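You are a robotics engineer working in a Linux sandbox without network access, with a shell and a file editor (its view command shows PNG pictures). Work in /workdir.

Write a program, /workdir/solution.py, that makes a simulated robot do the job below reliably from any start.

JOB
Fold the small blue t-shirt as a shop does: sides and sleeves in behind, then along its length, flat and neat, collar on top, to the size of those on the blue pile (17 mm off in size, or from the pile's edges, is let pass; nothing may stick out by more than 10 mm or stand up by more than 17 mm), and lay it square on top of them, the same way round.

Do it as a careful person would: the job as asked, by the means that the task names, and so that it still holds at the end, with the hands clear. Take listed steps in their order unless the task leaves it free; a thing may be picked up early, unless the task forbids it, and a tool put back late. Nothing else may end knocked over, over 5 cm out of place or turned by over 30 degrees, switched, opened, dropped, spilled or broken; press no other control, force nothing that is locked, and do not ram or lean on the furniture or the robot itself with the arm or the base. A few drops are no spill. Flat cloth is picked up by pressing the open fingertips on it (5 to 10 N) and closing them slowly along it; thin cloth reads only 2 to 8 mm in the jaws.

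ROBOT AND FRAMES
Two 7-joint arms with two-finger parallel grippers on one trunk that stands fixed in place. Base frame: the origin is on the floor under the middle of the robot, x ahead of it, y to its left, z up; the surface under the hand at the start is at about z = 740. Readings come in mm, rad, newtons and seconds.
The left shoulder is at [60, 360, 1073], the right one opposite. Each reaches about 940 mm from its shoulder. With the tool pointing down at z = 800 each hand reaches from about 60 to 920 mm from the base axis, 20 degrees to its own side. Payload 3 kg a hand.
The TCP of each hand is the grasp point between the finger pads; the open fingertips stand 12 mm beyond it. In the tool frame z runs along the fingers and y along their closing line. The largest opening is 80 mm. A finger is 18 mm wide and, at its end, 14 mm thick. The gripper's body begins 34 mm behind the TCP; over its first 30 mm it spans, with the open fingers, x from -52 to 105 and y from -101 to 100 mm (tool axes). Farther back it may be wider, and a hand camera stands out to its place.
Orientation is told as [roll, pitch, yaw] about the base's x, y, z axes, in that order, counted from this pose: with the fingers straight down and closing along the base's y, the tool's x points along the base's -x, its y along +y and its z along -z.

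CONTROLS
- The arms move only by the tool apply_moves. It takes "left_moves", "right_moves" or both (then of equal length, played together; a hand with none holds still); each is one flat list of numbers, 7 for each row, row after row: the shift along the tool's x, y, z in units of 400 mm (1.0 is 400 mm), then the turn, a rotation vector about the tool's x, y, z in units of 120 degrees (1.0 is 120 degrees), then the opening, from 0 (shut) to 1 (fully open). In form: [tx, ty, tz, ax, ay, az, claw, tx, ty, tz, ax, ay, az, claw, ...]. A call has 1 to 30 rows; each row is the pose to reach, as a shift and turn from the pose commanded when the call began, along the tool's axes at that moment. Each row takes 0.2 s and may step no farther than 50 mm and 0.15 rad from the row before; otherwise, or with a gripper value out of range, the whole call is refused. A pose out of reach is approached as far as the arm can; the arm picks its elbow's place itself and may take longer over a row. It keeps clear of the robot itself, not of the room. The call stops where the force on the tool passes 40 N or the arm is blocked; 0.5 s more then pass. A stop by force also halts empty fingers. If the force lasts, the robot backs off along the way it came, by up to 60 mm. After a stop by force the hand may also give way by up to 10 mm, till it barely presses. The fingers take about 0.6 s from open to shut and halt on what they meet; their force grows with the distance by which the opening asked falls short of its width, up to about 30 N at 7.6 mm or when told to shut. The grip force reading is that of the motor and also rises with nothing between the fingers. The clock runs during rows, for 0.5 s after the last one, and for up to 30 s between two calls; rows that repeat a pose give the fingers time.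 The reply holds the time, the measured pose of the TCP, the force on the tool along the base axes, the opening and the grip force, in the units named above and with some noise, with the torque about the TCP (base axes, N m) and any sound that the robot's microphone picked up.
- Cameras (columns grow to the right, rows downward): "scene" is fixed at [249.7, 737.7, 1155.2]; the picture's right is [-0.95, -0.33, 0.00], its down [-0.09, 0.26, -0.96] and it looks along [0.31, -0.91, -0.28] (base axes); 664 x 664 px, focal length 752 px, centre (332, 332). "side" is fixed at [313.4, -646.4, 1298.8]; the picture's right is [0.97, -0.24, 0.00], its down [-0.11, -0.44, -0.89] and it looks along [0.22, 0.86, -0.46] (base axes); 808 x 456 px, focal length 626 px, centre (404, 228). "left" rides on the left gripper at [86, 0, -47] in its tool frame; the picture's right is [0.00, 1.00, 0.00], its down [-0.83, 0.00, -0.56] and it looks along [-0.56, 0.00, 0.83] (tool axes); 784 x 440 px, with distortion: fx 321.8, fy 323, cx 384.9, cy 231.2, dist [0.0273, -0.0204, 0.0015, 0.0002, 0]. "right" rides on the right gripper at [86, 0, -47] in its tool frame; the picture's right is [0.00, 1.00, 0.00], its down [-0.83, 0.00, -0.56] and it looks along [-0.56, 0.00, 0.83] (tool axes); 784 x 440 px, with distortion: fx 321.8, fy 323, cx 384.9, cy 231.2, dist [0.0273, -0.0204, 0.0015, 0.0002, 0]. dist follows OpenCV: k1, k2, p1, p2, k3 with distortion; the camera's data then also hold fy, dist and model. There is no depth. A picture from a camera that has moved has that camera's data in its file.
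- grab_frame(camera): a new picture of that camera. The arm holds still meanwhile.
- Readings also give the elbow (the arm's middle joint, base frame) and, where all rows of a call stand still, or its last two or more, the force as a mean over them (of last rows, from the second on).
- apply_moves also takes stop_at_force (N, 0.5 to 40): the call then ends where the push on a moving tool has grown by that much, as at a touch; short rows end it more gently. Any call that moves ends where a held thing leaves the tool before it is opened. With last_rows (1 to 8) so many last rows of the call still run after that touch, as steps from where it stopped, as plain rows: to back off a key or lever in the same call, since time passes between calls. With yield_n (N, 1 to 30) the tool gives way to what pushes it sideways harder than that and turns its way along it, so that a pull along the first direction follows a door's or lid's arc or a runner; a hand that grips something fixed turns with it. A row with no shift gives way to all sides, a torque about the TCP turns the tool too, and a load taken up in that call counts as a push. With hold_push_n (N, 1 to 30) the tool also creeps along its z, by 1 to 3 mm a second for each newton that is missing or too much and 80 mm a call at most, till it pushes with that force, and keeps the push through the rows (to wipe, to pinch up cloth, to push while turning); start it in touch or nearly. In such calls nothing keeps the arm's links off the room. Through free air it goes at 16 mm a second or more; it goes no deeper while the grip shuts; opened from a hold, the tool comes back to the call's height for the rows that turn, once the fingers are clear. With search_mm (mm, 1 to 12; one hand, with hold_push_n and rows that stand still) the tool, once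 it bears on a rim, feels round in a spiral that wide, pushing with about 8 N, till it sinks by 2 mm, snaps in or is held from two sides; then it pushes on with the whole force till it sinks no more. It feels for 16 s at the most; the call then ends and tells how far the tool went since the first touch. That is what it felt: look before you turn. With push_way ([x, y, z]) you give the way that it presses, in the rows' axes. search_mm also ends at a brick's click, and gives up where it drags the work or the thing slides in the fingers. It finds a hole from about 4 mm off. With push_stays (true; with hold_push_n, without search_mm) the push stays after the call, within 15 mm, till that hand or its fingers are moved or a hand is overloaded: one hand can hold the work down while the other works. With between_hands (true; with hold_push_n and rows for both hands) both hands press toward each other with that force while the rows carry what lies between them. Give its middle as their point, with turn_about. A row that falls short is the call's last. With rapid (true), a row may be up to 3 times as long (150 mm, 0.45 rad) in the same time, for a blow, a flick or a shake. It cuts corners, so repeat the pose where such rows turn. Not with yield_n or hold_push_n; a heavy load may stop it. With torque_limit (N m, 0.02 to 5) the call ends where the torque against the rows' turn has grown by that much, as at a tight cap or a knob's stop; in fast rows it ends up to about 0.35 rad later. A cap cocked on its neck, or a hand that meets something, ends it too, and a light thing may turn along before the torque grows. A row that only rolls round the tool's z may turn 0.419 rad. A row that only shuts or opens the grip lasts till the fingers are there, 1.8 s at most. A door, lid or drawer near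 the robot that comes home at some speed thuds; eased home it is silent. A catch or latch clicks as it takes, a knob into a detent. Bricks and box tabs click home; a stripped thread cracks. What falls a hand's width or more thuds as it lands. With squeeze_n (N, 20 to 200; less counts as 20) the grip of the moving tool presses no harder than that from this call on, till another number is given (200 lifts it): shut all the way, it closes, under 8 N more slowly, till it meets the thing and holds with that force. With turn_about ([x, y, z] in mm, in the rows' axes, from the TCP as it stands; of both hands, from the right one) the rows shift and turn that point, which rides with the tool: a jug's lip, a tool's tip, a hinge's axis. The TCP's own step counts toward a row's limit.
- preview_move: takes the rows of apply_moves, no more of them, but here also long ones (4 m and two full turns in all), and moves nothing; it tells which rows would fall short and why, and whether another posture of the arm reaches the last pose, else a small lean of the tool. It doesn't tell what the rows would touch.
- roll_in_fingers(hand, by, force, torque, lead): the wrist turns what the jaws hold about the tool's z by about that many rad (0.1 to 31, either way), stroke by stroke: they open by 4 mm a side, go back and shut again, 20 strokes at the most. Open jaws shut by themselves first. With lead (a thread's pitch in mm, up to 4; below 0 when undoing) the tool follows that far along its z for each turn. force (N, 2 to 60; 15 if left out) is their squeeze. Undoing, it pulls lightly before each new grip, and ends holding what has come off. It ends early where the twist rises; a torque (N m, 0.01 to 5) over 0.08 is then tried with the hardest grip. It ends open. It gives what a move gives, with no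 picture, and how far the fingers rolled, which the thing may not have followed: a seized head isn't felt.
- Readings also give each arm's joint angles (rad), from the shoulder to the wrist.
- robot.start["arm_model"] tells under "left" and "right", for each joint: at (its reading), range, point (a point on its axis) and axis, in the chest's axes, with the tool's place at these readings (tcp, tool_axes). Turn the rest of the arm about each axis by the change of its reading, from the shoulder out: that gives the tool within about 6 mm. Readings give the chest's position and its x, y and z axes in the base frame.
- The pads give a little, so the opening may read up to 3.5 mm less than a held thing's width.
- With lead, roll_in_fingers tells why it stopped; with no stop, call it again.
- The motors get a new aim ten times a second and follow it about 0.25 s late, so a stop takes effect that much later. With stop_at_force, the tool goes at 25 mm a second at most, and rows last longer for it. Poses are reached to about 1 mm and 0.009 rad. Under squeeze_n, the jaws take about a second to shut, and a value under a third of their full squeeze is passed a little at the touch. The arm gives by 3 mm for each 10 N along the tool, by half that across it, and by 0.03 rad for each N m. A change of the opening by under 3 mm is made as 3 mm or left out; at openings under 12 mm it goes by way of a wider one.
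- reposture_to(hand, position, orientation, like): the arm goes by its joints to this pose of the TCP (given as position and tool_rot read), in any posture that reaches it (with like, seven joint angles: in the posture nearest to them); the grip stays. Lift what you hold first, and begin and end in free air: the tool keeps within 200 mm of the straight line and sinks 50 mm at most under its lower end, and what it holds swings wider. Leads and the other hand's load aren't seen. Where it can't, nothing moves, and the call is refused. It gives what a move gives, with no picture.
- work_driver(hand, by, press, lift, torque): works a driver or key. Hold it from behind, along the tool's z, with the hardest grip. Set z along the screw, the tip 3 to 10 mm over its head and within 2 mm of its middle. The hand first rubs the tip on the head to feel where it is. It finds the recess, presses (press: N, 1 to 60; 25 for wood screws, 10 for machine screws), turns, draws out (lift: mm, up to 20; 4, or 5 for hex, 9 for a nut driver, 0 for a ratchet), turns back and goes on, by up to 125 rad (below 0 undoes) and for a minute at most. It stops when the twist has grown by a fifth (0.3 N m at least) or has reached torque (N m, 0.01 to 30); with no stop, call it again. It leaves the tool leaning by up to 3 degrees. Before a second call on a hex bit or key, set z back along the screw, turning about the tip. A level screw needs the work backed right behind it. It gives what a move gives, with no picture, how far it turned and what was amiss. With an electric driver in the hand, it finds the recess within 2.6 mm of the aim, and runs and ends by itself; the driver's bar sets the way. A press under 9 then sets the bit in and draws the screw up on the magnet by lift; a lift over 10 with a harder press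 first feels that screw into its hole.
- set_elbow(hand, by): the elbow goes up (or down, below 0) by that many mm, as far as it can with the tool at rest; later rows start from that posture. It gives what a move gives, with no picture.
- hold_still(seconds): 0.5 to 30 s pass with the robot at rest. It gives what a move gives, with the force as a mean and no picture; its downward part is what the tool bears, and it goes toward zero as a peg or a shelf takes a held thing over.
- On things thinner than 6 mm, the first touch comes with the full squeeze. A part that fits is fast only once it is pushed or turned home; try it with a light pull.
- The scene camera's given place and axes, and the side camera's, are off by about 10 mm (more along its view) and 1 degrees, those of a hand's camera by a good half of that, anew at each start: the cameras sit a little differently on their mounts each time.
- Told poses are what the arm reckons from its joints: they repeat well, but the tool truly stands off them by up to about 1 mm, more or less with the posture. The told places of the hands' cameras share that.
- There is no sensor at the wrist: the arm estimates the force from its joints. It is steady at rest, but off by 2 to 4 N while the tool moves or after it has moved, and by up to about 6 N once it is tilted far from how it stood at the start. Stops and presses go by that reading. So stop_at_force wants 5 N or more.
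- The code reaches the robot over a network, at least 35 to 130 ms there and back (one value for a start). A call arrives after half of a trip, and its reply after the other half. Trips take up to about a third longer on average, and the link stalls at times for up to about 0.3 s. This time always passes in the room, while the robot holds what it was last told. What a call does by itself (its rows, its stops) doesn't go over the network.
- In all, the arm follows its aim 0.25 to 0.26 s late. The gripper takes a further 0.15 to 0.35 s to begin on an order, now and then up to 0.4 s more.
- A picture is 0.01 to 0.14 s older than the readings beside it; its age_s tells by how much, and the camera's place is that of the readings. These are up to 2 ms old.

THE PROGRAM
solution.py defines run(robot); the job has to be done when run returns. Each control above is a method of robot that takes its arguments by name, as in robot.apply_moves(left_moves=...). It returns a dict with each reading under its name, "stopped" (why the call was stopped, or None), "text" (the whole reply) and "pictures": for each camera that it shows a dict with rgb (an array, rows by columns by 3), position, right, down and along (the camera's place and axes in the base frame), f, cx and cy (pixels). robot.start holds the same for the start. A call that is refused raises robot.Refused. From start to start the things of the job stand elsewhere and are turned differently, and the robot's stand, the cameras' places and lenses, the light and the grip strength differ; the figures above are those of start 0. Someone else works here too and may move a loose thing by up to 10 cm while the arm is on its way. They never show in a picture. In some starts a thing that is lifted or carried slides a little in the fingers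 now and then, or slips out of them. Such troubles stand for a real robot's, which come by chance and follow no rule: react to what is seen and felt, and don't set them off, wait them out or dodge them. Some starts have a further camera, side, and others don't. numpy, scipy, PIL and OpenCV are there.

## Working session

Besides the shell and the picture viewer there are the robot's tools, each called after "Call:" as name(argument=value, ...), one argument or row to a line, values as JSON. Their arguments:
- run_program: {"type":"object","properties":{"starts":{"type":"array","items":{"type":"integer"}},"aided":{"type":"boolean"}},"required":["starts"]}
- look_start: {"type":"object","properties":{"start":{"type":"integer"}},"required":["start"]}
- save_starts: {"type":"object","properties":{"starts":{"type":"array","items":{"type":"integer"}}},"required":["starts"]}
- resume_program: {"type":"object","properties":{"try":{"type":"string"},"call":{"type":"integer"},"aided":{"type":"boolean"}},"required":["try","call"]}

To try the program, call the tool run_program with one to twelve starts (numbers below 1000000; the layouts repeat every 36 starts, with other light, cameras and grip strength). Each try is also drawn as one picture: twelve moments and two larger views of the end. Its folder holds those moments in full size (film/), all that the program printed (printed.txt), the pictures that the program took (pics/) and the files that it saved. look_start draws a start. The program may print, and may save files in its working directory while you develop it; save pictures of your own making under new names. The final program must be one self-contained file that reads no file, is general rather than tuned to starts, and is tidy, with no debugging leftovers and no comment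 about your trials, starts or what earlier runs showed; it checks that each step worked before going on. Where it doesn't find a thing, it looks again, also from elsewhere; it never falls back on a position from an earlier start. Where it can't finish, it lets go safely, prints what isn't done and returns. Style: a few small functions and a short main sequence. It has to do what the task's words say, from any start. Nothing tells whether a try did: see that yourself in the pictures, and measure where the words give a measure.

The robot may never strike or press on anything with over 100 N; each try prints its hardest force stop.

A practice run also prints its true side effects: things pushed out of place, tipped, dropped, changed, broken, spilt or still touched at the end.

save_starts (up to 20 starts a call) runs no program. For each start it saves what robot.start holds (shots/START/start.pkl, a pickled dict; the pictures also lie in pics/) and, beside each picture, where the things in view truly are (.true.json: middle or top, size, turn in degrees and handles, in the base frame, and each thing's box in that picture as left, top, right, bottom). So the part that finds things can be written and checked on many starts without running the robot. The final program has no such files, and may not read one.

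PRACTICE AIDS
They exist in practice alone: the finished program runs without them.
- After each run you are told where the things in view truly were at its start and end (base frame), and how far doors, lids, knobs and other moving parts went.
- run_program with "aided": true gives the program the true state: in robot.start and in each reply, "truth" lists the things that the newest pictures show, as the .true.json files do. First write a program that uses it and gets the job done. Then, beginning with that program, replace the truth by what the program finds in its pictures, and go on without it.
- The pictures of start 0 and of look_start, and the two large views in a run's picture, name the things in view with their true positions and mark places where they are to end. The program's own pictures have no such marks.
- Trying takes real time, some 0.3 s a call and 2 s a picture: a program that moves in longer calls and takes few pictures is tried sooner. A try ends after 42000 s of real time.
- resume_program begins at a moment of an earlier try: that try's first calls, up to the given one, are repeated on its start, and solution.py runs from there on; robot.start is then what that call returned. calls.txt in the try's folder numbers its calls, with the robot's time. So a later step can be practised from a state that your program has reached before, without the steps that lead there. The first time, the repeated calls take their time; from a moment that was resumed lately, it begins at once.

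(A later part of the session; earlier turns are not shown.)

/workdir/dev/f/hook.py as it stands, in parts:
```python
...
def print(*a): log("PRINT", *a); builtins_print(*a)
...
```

View /workdir/dev/m.png

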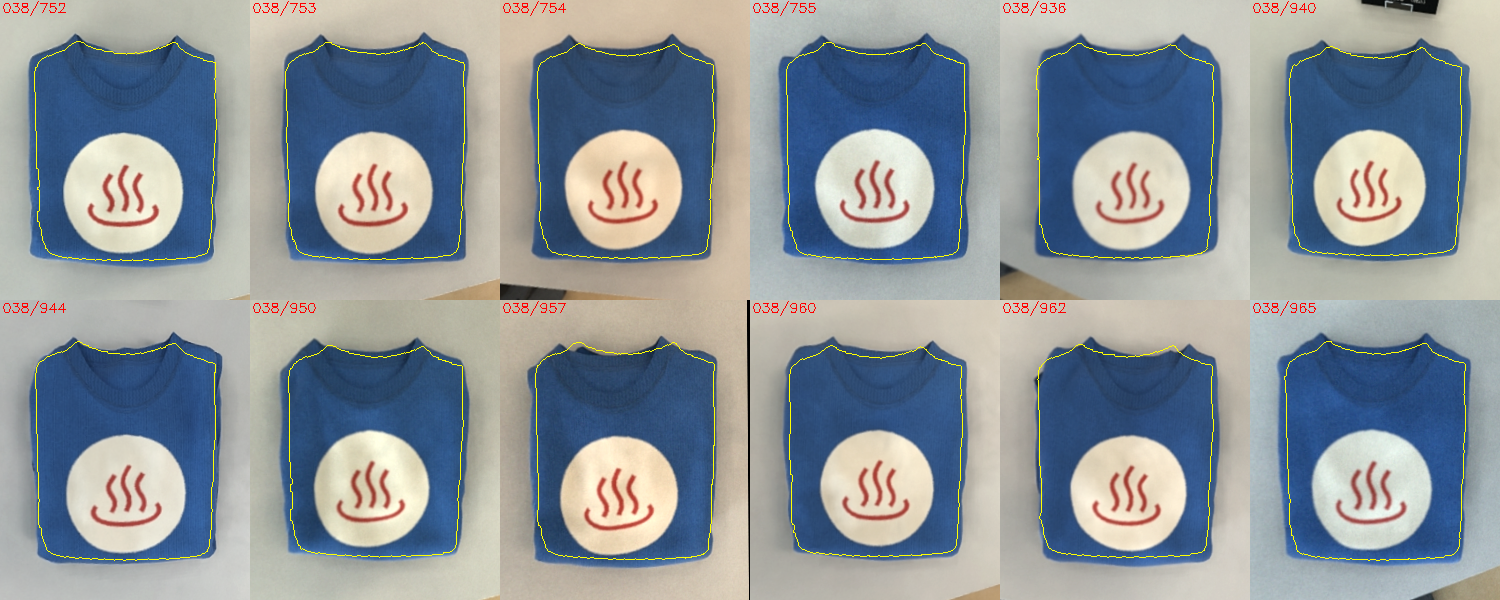

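```bash
cd /workdir/runs; grep -n -i "repost\|refus" 038_start957/calls.txt | cut -c1-220; tail -32 038_start957/calls.txt | cut -c1-150; python3 - <<'E'
import glob,cv2,numpy as np,os
t=[]
for d in sorted(glob.glob("/workdir/runs/038_*")):
    im=cv2.imread(d+"/film.png")[600:1000]; im=cv2.resize(im,(800,250),interpolation=cv2.INTER_AREA); cv2.putText(im,d[-3:],(2,14),0,0.5,(0,0,255),1); t.append(im)
cv2.imwrite("/workdir/dev/m.png",np.vstack([np.hstack(t[i:i+2]) for i in range(0,12,2)]))
E
```

```text
64:64 89.4 s reposture_to
84:84 131.5 s reposture_to
107:107 173.4 s reposture_to
126:126 225.2 s reposture_to
115 196.4 s apply_moves
116 196.5 s grab_frame
117 196.7 s grab_frame
118 198.6 s apply_moves
119 200.5 s apply_moves
120 205.3 s apply_moves
121 212.0 s apply_moves
122 213.9 s apply_moves
123 215.7 s apply_moves
124 220.8 s apply_moves
125 222.0 s apply_moves
126 225.2 s reposture_to
127 226.3 s apply_moves
128 233.0 s apply_moves
129 239.8 s apply_moves
130 246.4 s apply_moves
131 248.3 s apply_moves
132 249.3 s apply_moves
133 252.8 s apply_moves
134 252.9 s grab_frame
135 256.2 s apply_moves
136 263.0 s apply_moves
137 268.7 s apply_moves
138 269.7 s apply_moves
139 273.1 s apply_moves
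140 273.2 s grab_frame
141 276.6 s apply_moves
142 281.0 s apply_moves
143 282.1 s apply_moves
144 285.5 s apply_moves
145 285.6 s grab_frame
146 289.0 s apply_moves
```

View /workdir/dev/m.png

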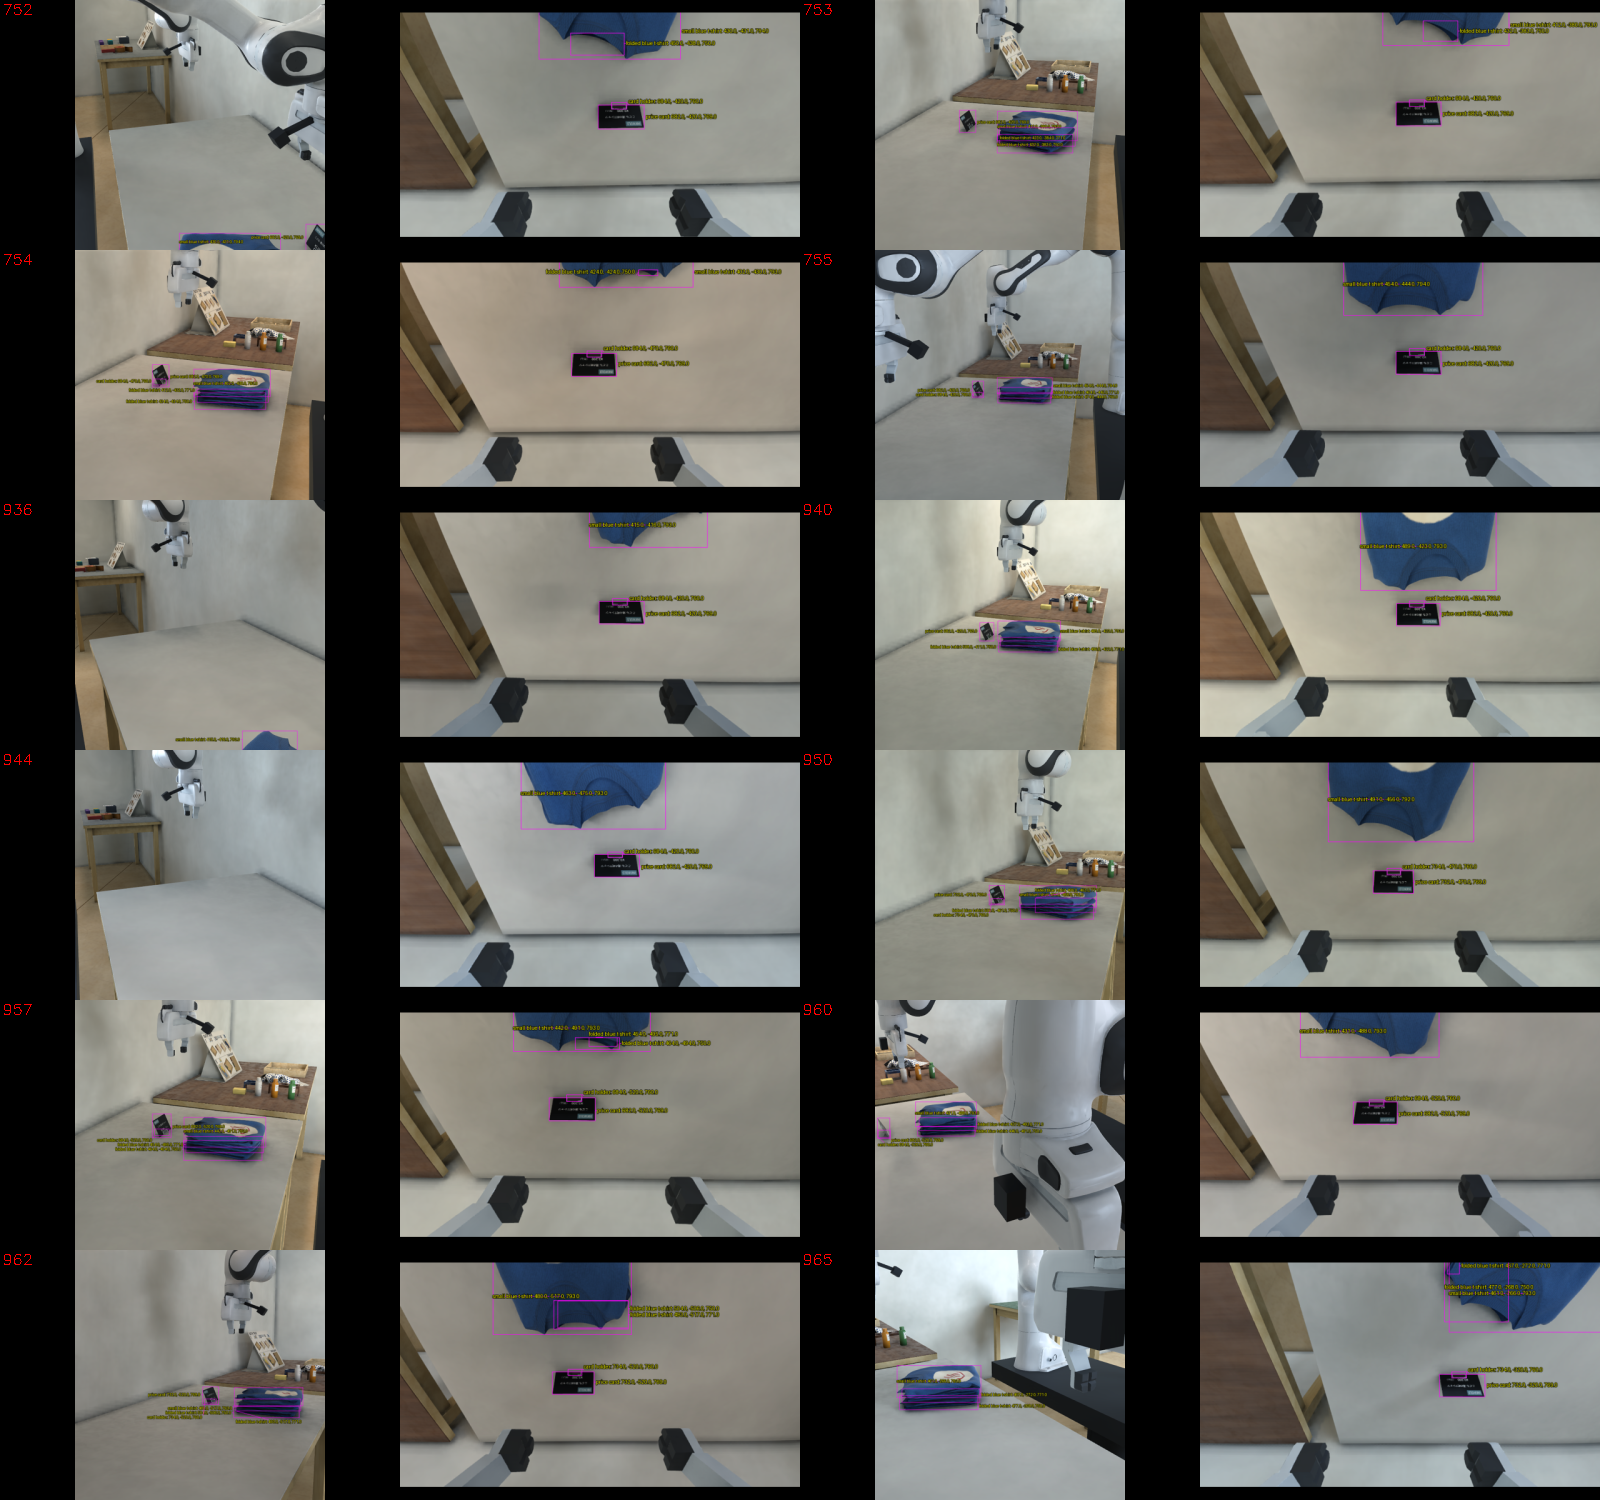

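```bash
cd /workdir; cp solution.py dev/final_038.py; for d in runs/038_*; do echo $d $(grep grab_frame $d/calls.txt | tail -1); done
cat > solution.py <<'E'
def run(robot):
    for t in robot.grab_frame(camera="right")["truth"]:
        if "shirt" in t["name"]:
            print(t["name"], "top", t["top_z"], "size", t.get("size"))
E
```

```text
runs/038_start752 134 259.1 s grab_frame
runs/038_start753 129 256.0 s grab_frame
runs/038_start754 129 248.5 s grab_frame
runs/038_start755 128 232.0 s grab_frame
runs/038_start936 137 285.2 s grab_frame
runs/038_start940 138 284.7 s grab_frame
runs/038_start944 137 276.3 s grab_frame
runs/038_start950 139 274.2 s grab_frame
runs/038_start957 145 285.6 s grab_frame
runs/038_start960 138 257.3 s grab_frame
runs/038_start962 134 249.2 s grab_frame
runs/038_start965 134 259.0 s grab_frame
```

Call:
resume_program(
  try="038_start752",
  call=134,
  aided=true,
)

```text
start 752: the program crashed; ended at 259 s after 1 calls; force stops 0; side effects: none; picture: runs/039_start752/film.png
truly, at the start (base frame, mm): small blue t-shirt middle [527.0, 12.0, 742.0], its own corners (two of the hem, then the upper outer ends) [[272.0, 139.0, 742.0], [325.0, -190.0, 742.0], [681.0, -218.0, 743.0], [599.0, 279.0, 743.0]], the middle of its top edge [727.0, 45.0, 742.0], 100% lying open; price card middle [682.0, -420.0, 769.0], turned -90.0 degrees; card holder middle [684.0, -420.0, 760.0], turned -90.0 degrees; folded blue t-shirt middle [440.0, -439.0, 771.0], turned -106.0 degrees; folded blue t-shirt middle [450.0, -438.0, 750.0], turned -108.0 degrees
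truly, at the end (base frame, mm): small blue t-shirt middle [430.0, -431.0, 794.0], its own corners (two of the hem, then the upper outer ends) [[524.0, -448.0, 794.0], [501.0, -451.0, 792.0], [478.0, -394.0, 798.0], [470.0, -432.0, 786.0]], the middle of its top edge [535.0, -465.0, 784.0], 28% lying open; folded blue t-shirt middle [440.0, -439.0, 771.0], turned -106.0 degrees; folded blue t-shirt middle [450.0, -438.0, 750.0], turned -108.0 degrees; price card middle [682.0, -420.0, 769.0], turned -90.0 degrees; card holder middle [684.0, -420.0, 760.0], turned -90.0 degrees
small blue t-shirt top 811.0 size None
Traceback (most recent call last):
  File "solution.py", line 4, in run
    print(t["name"], "top", t["top_z"], "size", t.get("size"))
                            ~^^^^^^^^^
KeyError: 'top_z'
```

```bash
cd /workdir; cmp dev/final_038.py runs/038_start752/solution.py && echo "backup is the tested program"
cat > solution.py <<'E'
def run(robot):
    for t in robot.grab_frame(camera="right")["truth"]:
        if t["name"].startswith("small"):
            print("TOP", t["top_z"])
E
```

```text
backup is the tested program
```

Call:
resume_program(
  try="038_start753",
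  call=129,
  aided=true,
)

```text
start 753: the program ran to its end; ended at 256 s after 1 calls; force stops 0; side effects: none; picture: runs/040_start753/film.png
truly, at the start (base frame, mm): small blue t-shirt middle [523.0, 39.0, 742.0], its own corners (two of the hem, then the upper outer ends) [[276.0, 181.0, 742.0], [310.0, -151.0, 742.0], [663.0, -200.0, 743.0], [611.0, 302.0, 743.0]], the middle of its top edge [725.0, 60.0, 742.0], 100% lying open; folded blue t-shirt middle [423.0, -384.0, 771.0], turned -106.0 degrees; folded blue t-shirt middle [432.0, -383.0, 750.0], turned -109.0 degrees; price card middle [682.0, -420.0, 769.0], turned -90.0 degrees; card holder middle [684.0, -420.0, 760.0], turned -90.0 degrees
truly, at the end (base frame, mm): small blue t-shirt middle [412.0, -380.0, 793.0], its own corners (two of the hem, then the upper outer ends) [[499.0, -394.0, 793.0], [499.0, -445.0, 788.0], [465.0, -339.0, 798.0], [442.0, -416.0, 788.0]], the middle of its top edge [524.0, -408.0, 783.0], 27% lying open; folded blue t-shirt middle [423.0, -384.0, 771.0], turned -106.0 degrees; folded blue t-shirt middle [432.0, -383.0, 750.0], turned -109.0 degrees; price card middle [682.0, -420.0, 769.0], turned -90.0 degrees; card holder middle [684.0, -420.0, 760.0], turned -90.0 degrees
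TOP 812.0
```

Call:
resume_program(
  try="038_start754",
  call=129,
  aided=true,
)

```text
start 754: the program ran to its end; ended at 249 s after 1 calls; force stops 0; side effects: none; picture: runs/041_start754/film.png
truly, at the start (base frame, mm): small blue t-shirt middle [526.0, 18.0, 742.0], its own corners (two of the hem, then the upper outer ends) [[270.0, 143.0, 742.0], [326.0, -185.0, 742.0], [679.0, -211.0, 742.0], [597.0, 286.0, 743.0]], the middle of its top edge [726.0, 52.0, 742.0], 100% lying open; folded blue t-shirt middle [412.0, -432.0, 771.0], turned -85.0 degrees; folded blue t-shirt middle [424.0, -424.0, 750.0], turned -87.0 degrees; price card middle [682.0, -470.0, 769.0], turned -90.0 degrees; card holder middle [684.0, -470.0, 760.0], turned -90.0 degrees
truly, at the end (base frame, mm): small blue t-shirt middle [402.0, -430.0, 793.0], its own corners (two of the hem, then the upper outer ends) [[498.0, -397.0, 790.0], [485.0, -454.0, 792.0], [431.0, -368.0, 795.0], [444.0, -439.0, 789.0]], the middle of its top edge [516.0, -415.0, 783.0], 28% lying open; folded blue t-shirt middle [412.0, -432.0, 771.0], turned -85.0 degrees; folded blue t-shirt middle [424.0, -424.0, 750.0], turned -87.0 degrees; price card middle [682.0, -470.0, 769.0], turned -90.0 degrees; card holder middle [684.0, -470.0, 760.0], turned -90.0 degrees
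TOP 809.0
```

Call:
resume_program(
  try="038_start755",
  call=128,
  aided=true,
)

```text
start 755: the program ran to its end; ended at 232 s after 1 calls; force stops 0; side effects: none; picture: runs/042_start755/film.png
truly, at the start (base frame, mm): small blue t-shirt middle [531.0, -9.0, 742.0], its own corners (two of the hem, then the upper outer ends) [[270.0, 107.0, 742.0], [338.0, -219.0, 742.0], [695.0, -232.0, 743.0], [592.0, 262.0, 743.0]], the middle of its top edge [730.0, 33.0, 742.0], 100% lying open; folded blue t-shirt middle [464.0, -445.0, 771.0], turned -92.0 degrees; price card middle [682.0, -420.0, 769.0], turned -90.0 degrees; folded blue t-shirt middle [474.0, -444.0, 750.0], turned -95.0 degrees; card holder middle [684.0, -420.0, 760.0], turned -90.0 degrees
truly, at the end (base frame, mm): small blue t-shirt middle [454.0, -444.0, 794.0], its own corners (two of the hem, then the upper outer ends) [[553.0, -433.0, 787.0], [539.0, -467.0, 788.0], [493.0, -391.0, 800.0], [494.0, -486.0, 801.0]], the middle of its top edge [568.0, -446.0, 783.0], 28% lying open; folded blue t-shirt middle [464.0, -445.0, 771.0], turned -92.0 degrees; folded blue t-shirt middle [474.0, -444.0, 750.0], turned -95.0 degrees; price card middle [682.0, -420.0, 769.0], turned -90.0 degrees; card holder middle [684.0, -420.0, 760.0], turned -90.0 degrees
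TOP 811.0
```

Call:
resume_program(
  try="038_start936",
  call=137,
  aided=true,
)

```text
start 936: the program ran to its end; ended at 285 s after 1 calls; force stops 0; side effects: none; picture: runs/043_start936/film.png
truly, at the start (base frame, mm): small blue t-shirt middle [561.0, 7.0, 742.0], its own corners (two of the hem, then the upper outer ends) [[288.0, 90.0, 742.0], [395.0, -225.0, 742.0], [751.0, -195.0, 743.0], [588.0, 283.0, 743.0]], the middle of its top edge [753.0, 72.0, 742.0], 100% lying open; folded blue t-shirt middle [422.0, -412.0, 771.0], turned -66.0 degrees; price card middle [682.0, -420.0, 769.0], turned -90.0 degrees; folded blue t-shirt middle [430.0, -406.0, 750.0], turned -69.0 degrees; card holder middle [684.0, -420.0, 760.0], turned -90.0 degrees
truly, at the end (base frame, mm): small blue t-shirt middle [415.0, -416.0, 793.0], its own corners (two of the hem, then the upper outer ends) [[494.0, -354.0, 788.0], [526.0, -407.0, 788.0], [427.0, -353.0, 796.0], [455.0, -404.0, 791.0]], the middle of its top edge [519.0, -374.0, 783.0], 28% lying open; folded blue t-shirt middle [422.0, -412.0, 771.0], turned -66.0 degrees; folded blue t-shirt middle [430.0, -406.0, 750.0], turned -69.0 degrees; price card middle [682.0, -420.0, 769.0], turned -90.0 degrees; card holder middle [684.0, -420.0, 760.0], turned -90.0 degrees
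TOP 810.0
```

Call:
resume_program(
  try="038_start940",
  call=138,
  aided=true,
)

```text
start 940: the program ran to its end; ended at 285 s after 1 calls; force stops 0; side effects: none; picture: runs/044_start940/film.png
truly, at the start (base frame, mm): small blue t-shirt middle [560.0, 6.0, 742.0], its own corners (two of the hem, then the upper outer ends) [[312.0, 146.0, 742.0], [348.0, -185.0, 742.0], [702.0, -233.0, 743.0], [645.0, 268.0, 743.0]], the middle of its top edge [762.0, 28.0, 742.0], 100% lying open; folded blue t-shirt middle [496.0, -422.0, 771.0], turned -82.0 degrees; folded blue t-shirt middle [508.0, -411.0, 750.0], turned -85.0 degrees; price card middle [682.0, -420.0, 769.0], turned -90.0 degrees; card holder middle [684.0, -420.0, 760.0], turned -90.0 degrees
truly, at the end (base frame, mm): small blue t-shirt middle [489.0, -423.0, 793.0], its own corners (two of the hem, then the upper outer ends) [[584.0, -390.0, 787.0], [591.0, -454.0, 789.0], [531.0, -383.0, 795.0], [530.0, -440.0, 791.0]], the middle of its top edge [598.0, -401.0, 783.0], 29% lying open; folded blue t-shirt middle [496.0, -422.0, 771.0], turned -82.0 degrees; folded blue t-shirt middle [508.0, -411.0, 750.0], turned -85.0 degrees; price card middle [682.0, -420.0, 769.0], turned -90.0 degrees; card holder middle [684.0, -420.0, 760.0], turned -90.0 degrees
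TOP 810.0
```

Call:
resume_program(
  try="038_start944",
  call=137,
  aided=true,
)

```text
start 944: the program ran to its end; ended at 276 s after 1 calls; force stops 0; side effects: none; picture: runs/045_start944/film.png
truly, at the start (base frame, mm): small blue t-shirt middle [525.0, 53.0, 742.0], its own corners (two of the hem, then the upper outer ends) [[292.0, 218.0, 742.0], [295.0, -115.0, 742.0], [642.0, -198.0, 743.0], [638.0, 307.0, 743.0]], the middle of its top edge [728.0, 55.0, 742.0], 100% lying open; price card middle [682.0, -420.0, 769.0], turned -90.0 degrees; folded blue t-shirt middle [472.0, -475.0, 771.0], turned -75.0 degrees; folded blue t-shirt middle [482.0, -463.0, 750.0], turned -77.0 degrees; card holder middle [684.0, -420.0, 760.0], turned -90.0 degrees
truly, at the end (base frame, mm): small blue t-shirt middle [463.0, -475.0, 793.0], its own corners (two of the hem, then the upper outer ends) [[544.0, -376.0, 789.0], [593.0, -512.0, 790.0], [481.0, -414.0, 803.0], [510.0, -502.0, 788.0]], the middle of its top edge [572.0, -445.0, 787.0], 28% lying open; folded blue t-shirt middle [472.0, -475.0, 771.0], turned -75.0 degrees; folded blue t-shirt middle [482.0, -463.0, 750.0], turned -77.0 degrees; price card middle [682.0, -420.0, 769.0], turned -90.0 degrees; card holder middle [684.0, -420.0, 760.0], turned -90.0 degrees
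TOP 813.0
```

Call:
resume_program(
  try="038_start950",
  call=139,
  aided=true,
)

```text
start 950: the program ran to its end; ended at 274 s after 1 calls; force stops 0; side effects: none; picture: runs/046_start950/film.png
truly, at the start (base frame, mm): small blue t-shirt middle [577.0, -83.0, 742.0], its own corners (two of the hem, then the upper outer ends) [[338.0, 72.0, 742.0], [354.0, -260.0, 742.0], [704.0, -329.0, 743.0], [679.0, 175.0, 743.0]], the middle of its top edge [780.0, -73.0, 742.0], 100% lying open; folded blue t-shirt middle [497.0, -461.0, 771.0], turned -107.0 degrees; folded blue t-shirt middle [507.0, -460.0, 750.0], turned -109.0 degrees
truly, at the end (base frame, mm): small blue t-shirt middle [491.0, -456.0, 792.0], its own corners (two of the hem, then the upper outer ends) [[597.0, -468.0, 787.0], [570.0, -528.0, 786.0], [548.0, -442.0, 797.0], [546.0, -484.0, 797.0]], the middle of its top edge [599.0, -478.0, 787.0], 29% lying open; folded blue t-shirt middle [496.0, -463.0, 771.0], turned -107.0 degrees; folded blue t-shirt middle [506.0, -461.0, 750.0], turned -110.0 degrees; price card middle [732.0, -470.0, 769.0], turned -90.0 degrees; card holder middle [734.0, -470.0, 760.0], turned -90.0 degrees
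TOP 810.0
```

Call:
resume_program(
  try="038_start957",
  call=145,
  aided=true,
)

```text
start 957: the program ran to its end; ended at 286 s after 1 calls; force stops 0; side effects: none; picture: runs/047_start957/film.png
truly, at the start (base frame, mm): small blue t-shirt middle [516.0, -81.0, 742.0], its own corners (two of the hem, then the upper outer ends) [[273.0, 69.0, 742.0], [297.0, -263.0, 742.0], [649.0, -324.0, 743.0], [612.0, 179.0, 743.0]], the middle of its top edge [718.0, -66.0, 742.0], 100% lying open; folded blue t-shirt middle [454.0, -495.0, 771.0], turned -91.0 degrees; folded blue t-shirt middle [464.0, -494.0, 750.0], turned -94.0 degrees; price card middle [682.0, -520.0, 769.0], turned -90.0 degrees; card holder middle [684.0, -520.0, 760.0], turned -90.0 degrees
truly, at the end (base frame, mm): small blue t-shirt middle [442.0, -492.0, 793.0], its own corners (two of the hem, then the upper outer ends) [[541.0, -478.0, 786.0], [530.0, -516.0, 794.0], [496.0, -457.0, 799.0], [490.0, -499.0, 794.0]], the middle of its top edge [551.0, -485.0, 783.0], 28% lying open; folded blue t-shirt middle [454.0, -497.0, 771.0], turned -92.0 degrees; folded blue t-shirt middle [464.0, -496.0, 750.0], turned -95.0 degrees; price card middle [682.0, -520.0, 769.0], turned -90.0 degrees; card holder middle [684.0, -520.0, 760.0], turned -90.0 degrees
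TOP 811.0
```

Call:
resume_program(
  try="038_start960",
  call=138,
  aided=true,
)

```text
start 960: the program ran to its end; ended at 257 s after 1 calls; force stops 0; side effects: none; picture: runs/048_start960/film.png
truly, at the start (base frame, mm): small blue t-shirt middle [533.0, -102.0, 742.0], its own corners (two of the hem, then the upper outer ends) [[279.0, 28.0, 742.0], [329.0, -301.0, 742.0], [684.0, -334.0, 742.0], [609.0, 165.0, 743.0]], the middle of its top edge [734.0, -71.0, 742.0], 100% lying open; folded blue t-shirt middle [437.0, -493.0, 771.0], turned -108.0 degrees; folded blue t-shirt middle [446.0, -491.0, 750.0], turned -110.0 degrees; price card middle [682.0, -520.0, 769.0], turned -90.0 degrees; card holder middle [684.0, -520.0, 760.0], turned -90.0 degrees
truly, at the end (base frame, mm): small blue t-shirt middle [431.0, -488.0, 793.0], its own corners (two of the hem, then the upper outer ends) [[536.0, -492.0, 787.0], [516.0, -547.0, 789.0], [482.0, -459.0, 797.0], [488.0, -523.0, 787.0]], the middle of its top edge [537.0, -529.0, 783.0], 28% lying open; folded blue t-shirt middle [437.0, -493.0, 771.0], turned -108.0 degrees; folded blue t-shirt middle [446.0, -491.0, 750.0], turned -110.0 degrees; price card middle [682.0, -520.0, 769.0], turned -90.0 degrees; card holder middle [684.0, -520.0, 760.0], turned -90.0 degrees
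TOP 814.0
```

Call:
resume_program(
  try="038_start962",
  call=134,
  aided=true,
)

```text
start 962: the program ran to its end; ended at 249 s after 1 calls; force stops 0; side effects: none; picture: runs/049_start962/film.png
truly, at the start (base frame, mm): small blue t-shirt middle [569.0, -108.0, 742.0], its own corners (two of the hem, then the upper outer ends) [[319.0, 29.0, 742.0], [360.0, -302.0, 742.0], [714.0, -345.0, 743.0], [652.0, 156.0, 743.0]], the middle of its top edge [770.0, -84.0, 742.0], 100% lying open; folded blue t-shirt middle [493.0, -517.0, 771.0], turned -81.0 degrees; folded blue t-shirt middle [504.0, -506.0, 750.0], turned -83.0 degrees; price card middle [732.0, -520.0, 769.0], turned -90.0 degrees; card holder middle [734.0, -520.0, 760.0], turned -90.0 degrees
truly, at the end (base frame, mm): small blue t-shirt middle [480.0, -517.0, 793.0], its own corners (two of the hem, then the upper outer ends) [[564.0, -474.0, 788.0], [575.0, -533.0, 784.0], [515.0, -465.0, 796.0], [534.0, -522.0, 787.0]], the middle of its top edge [593.0, -514.0, 783.0], 28% lying open; folded blue t-shirt middle [493.0, -517.0, 771.0], turned -81.0 degrees; folded blue t-shirt middle [504.0, -506.0, 750.0], turned -83.0 degrees; price card middle [732.0, -520.0, 769.0], turned -90.0 degrees; card holder middle [734.0, -520.0, 760.0], turned -90.0 degrees
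TOP 813.0
```

Call:
resume_program(
  try="038_start965",
  call=134,
  aided=true,
)

```text
start 965: the program ran to its end; ended at 259 s after 1 calls; force stops 0; side effects: none; picture: runs/050_start965/film.png
truly, at the start (base frame, mm): small blue t-shirt middle [611.0, 143.0, 742.0], its own corners (two of the hem, then the upper outer ends) [[350.0, 258.0, 742.0], [419.0, -68.0, 742.0], [775.0, -81.0, 743.0], [671.0, 413.0, 742.0]], the middle of its top edge [809.0, 184.0, 742.0], 100% lying open; folded blue t-shirt middle [467.0, -272.0, 771.0], turned -112.0 degrees; folded blue t-shirt middle [477.0, -268.0, 750.0], turned -114.0 degrees; price card middle [732.0, -320.0, 769.0], turned -90.0 degrees; card holder middle [734.0, -320.0, 760.0], turned -90.0 degrees
truly, at the end (base frame, mm): small blue t-shirt middle [461.0, -266.0, 793.0], its own corners (two of the hem, then the upper outer ends) [[565.0, -280.0, 786.0], [530.0, -325.0, 788.0], [517.0, -232.0, 797.0], [494.0, -312.0, 793.0]], the middle of its top edge [567.0, -307.0, 783.0], 28% lying open; folded blue t-shirt middle [467.0, -272.0, 771.0], turned -112.0 degrees; folded blue t-shirt middle [477.0, -268.0, 750.0], turned -114.0 degrees; price card middle [732.0, -320.0, 769.0], turned -90.0 degrees; card holder middle [734.0, -320.0, 760.0], turned -90.0 degrees
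TOP 809.0
```

```bash
cd /workdir; cp dev/final_038.py solution.py; cmp solution.py runs/038_start965/solution.py && echo "solution.py restored"
```

```text
solution.py restored
```

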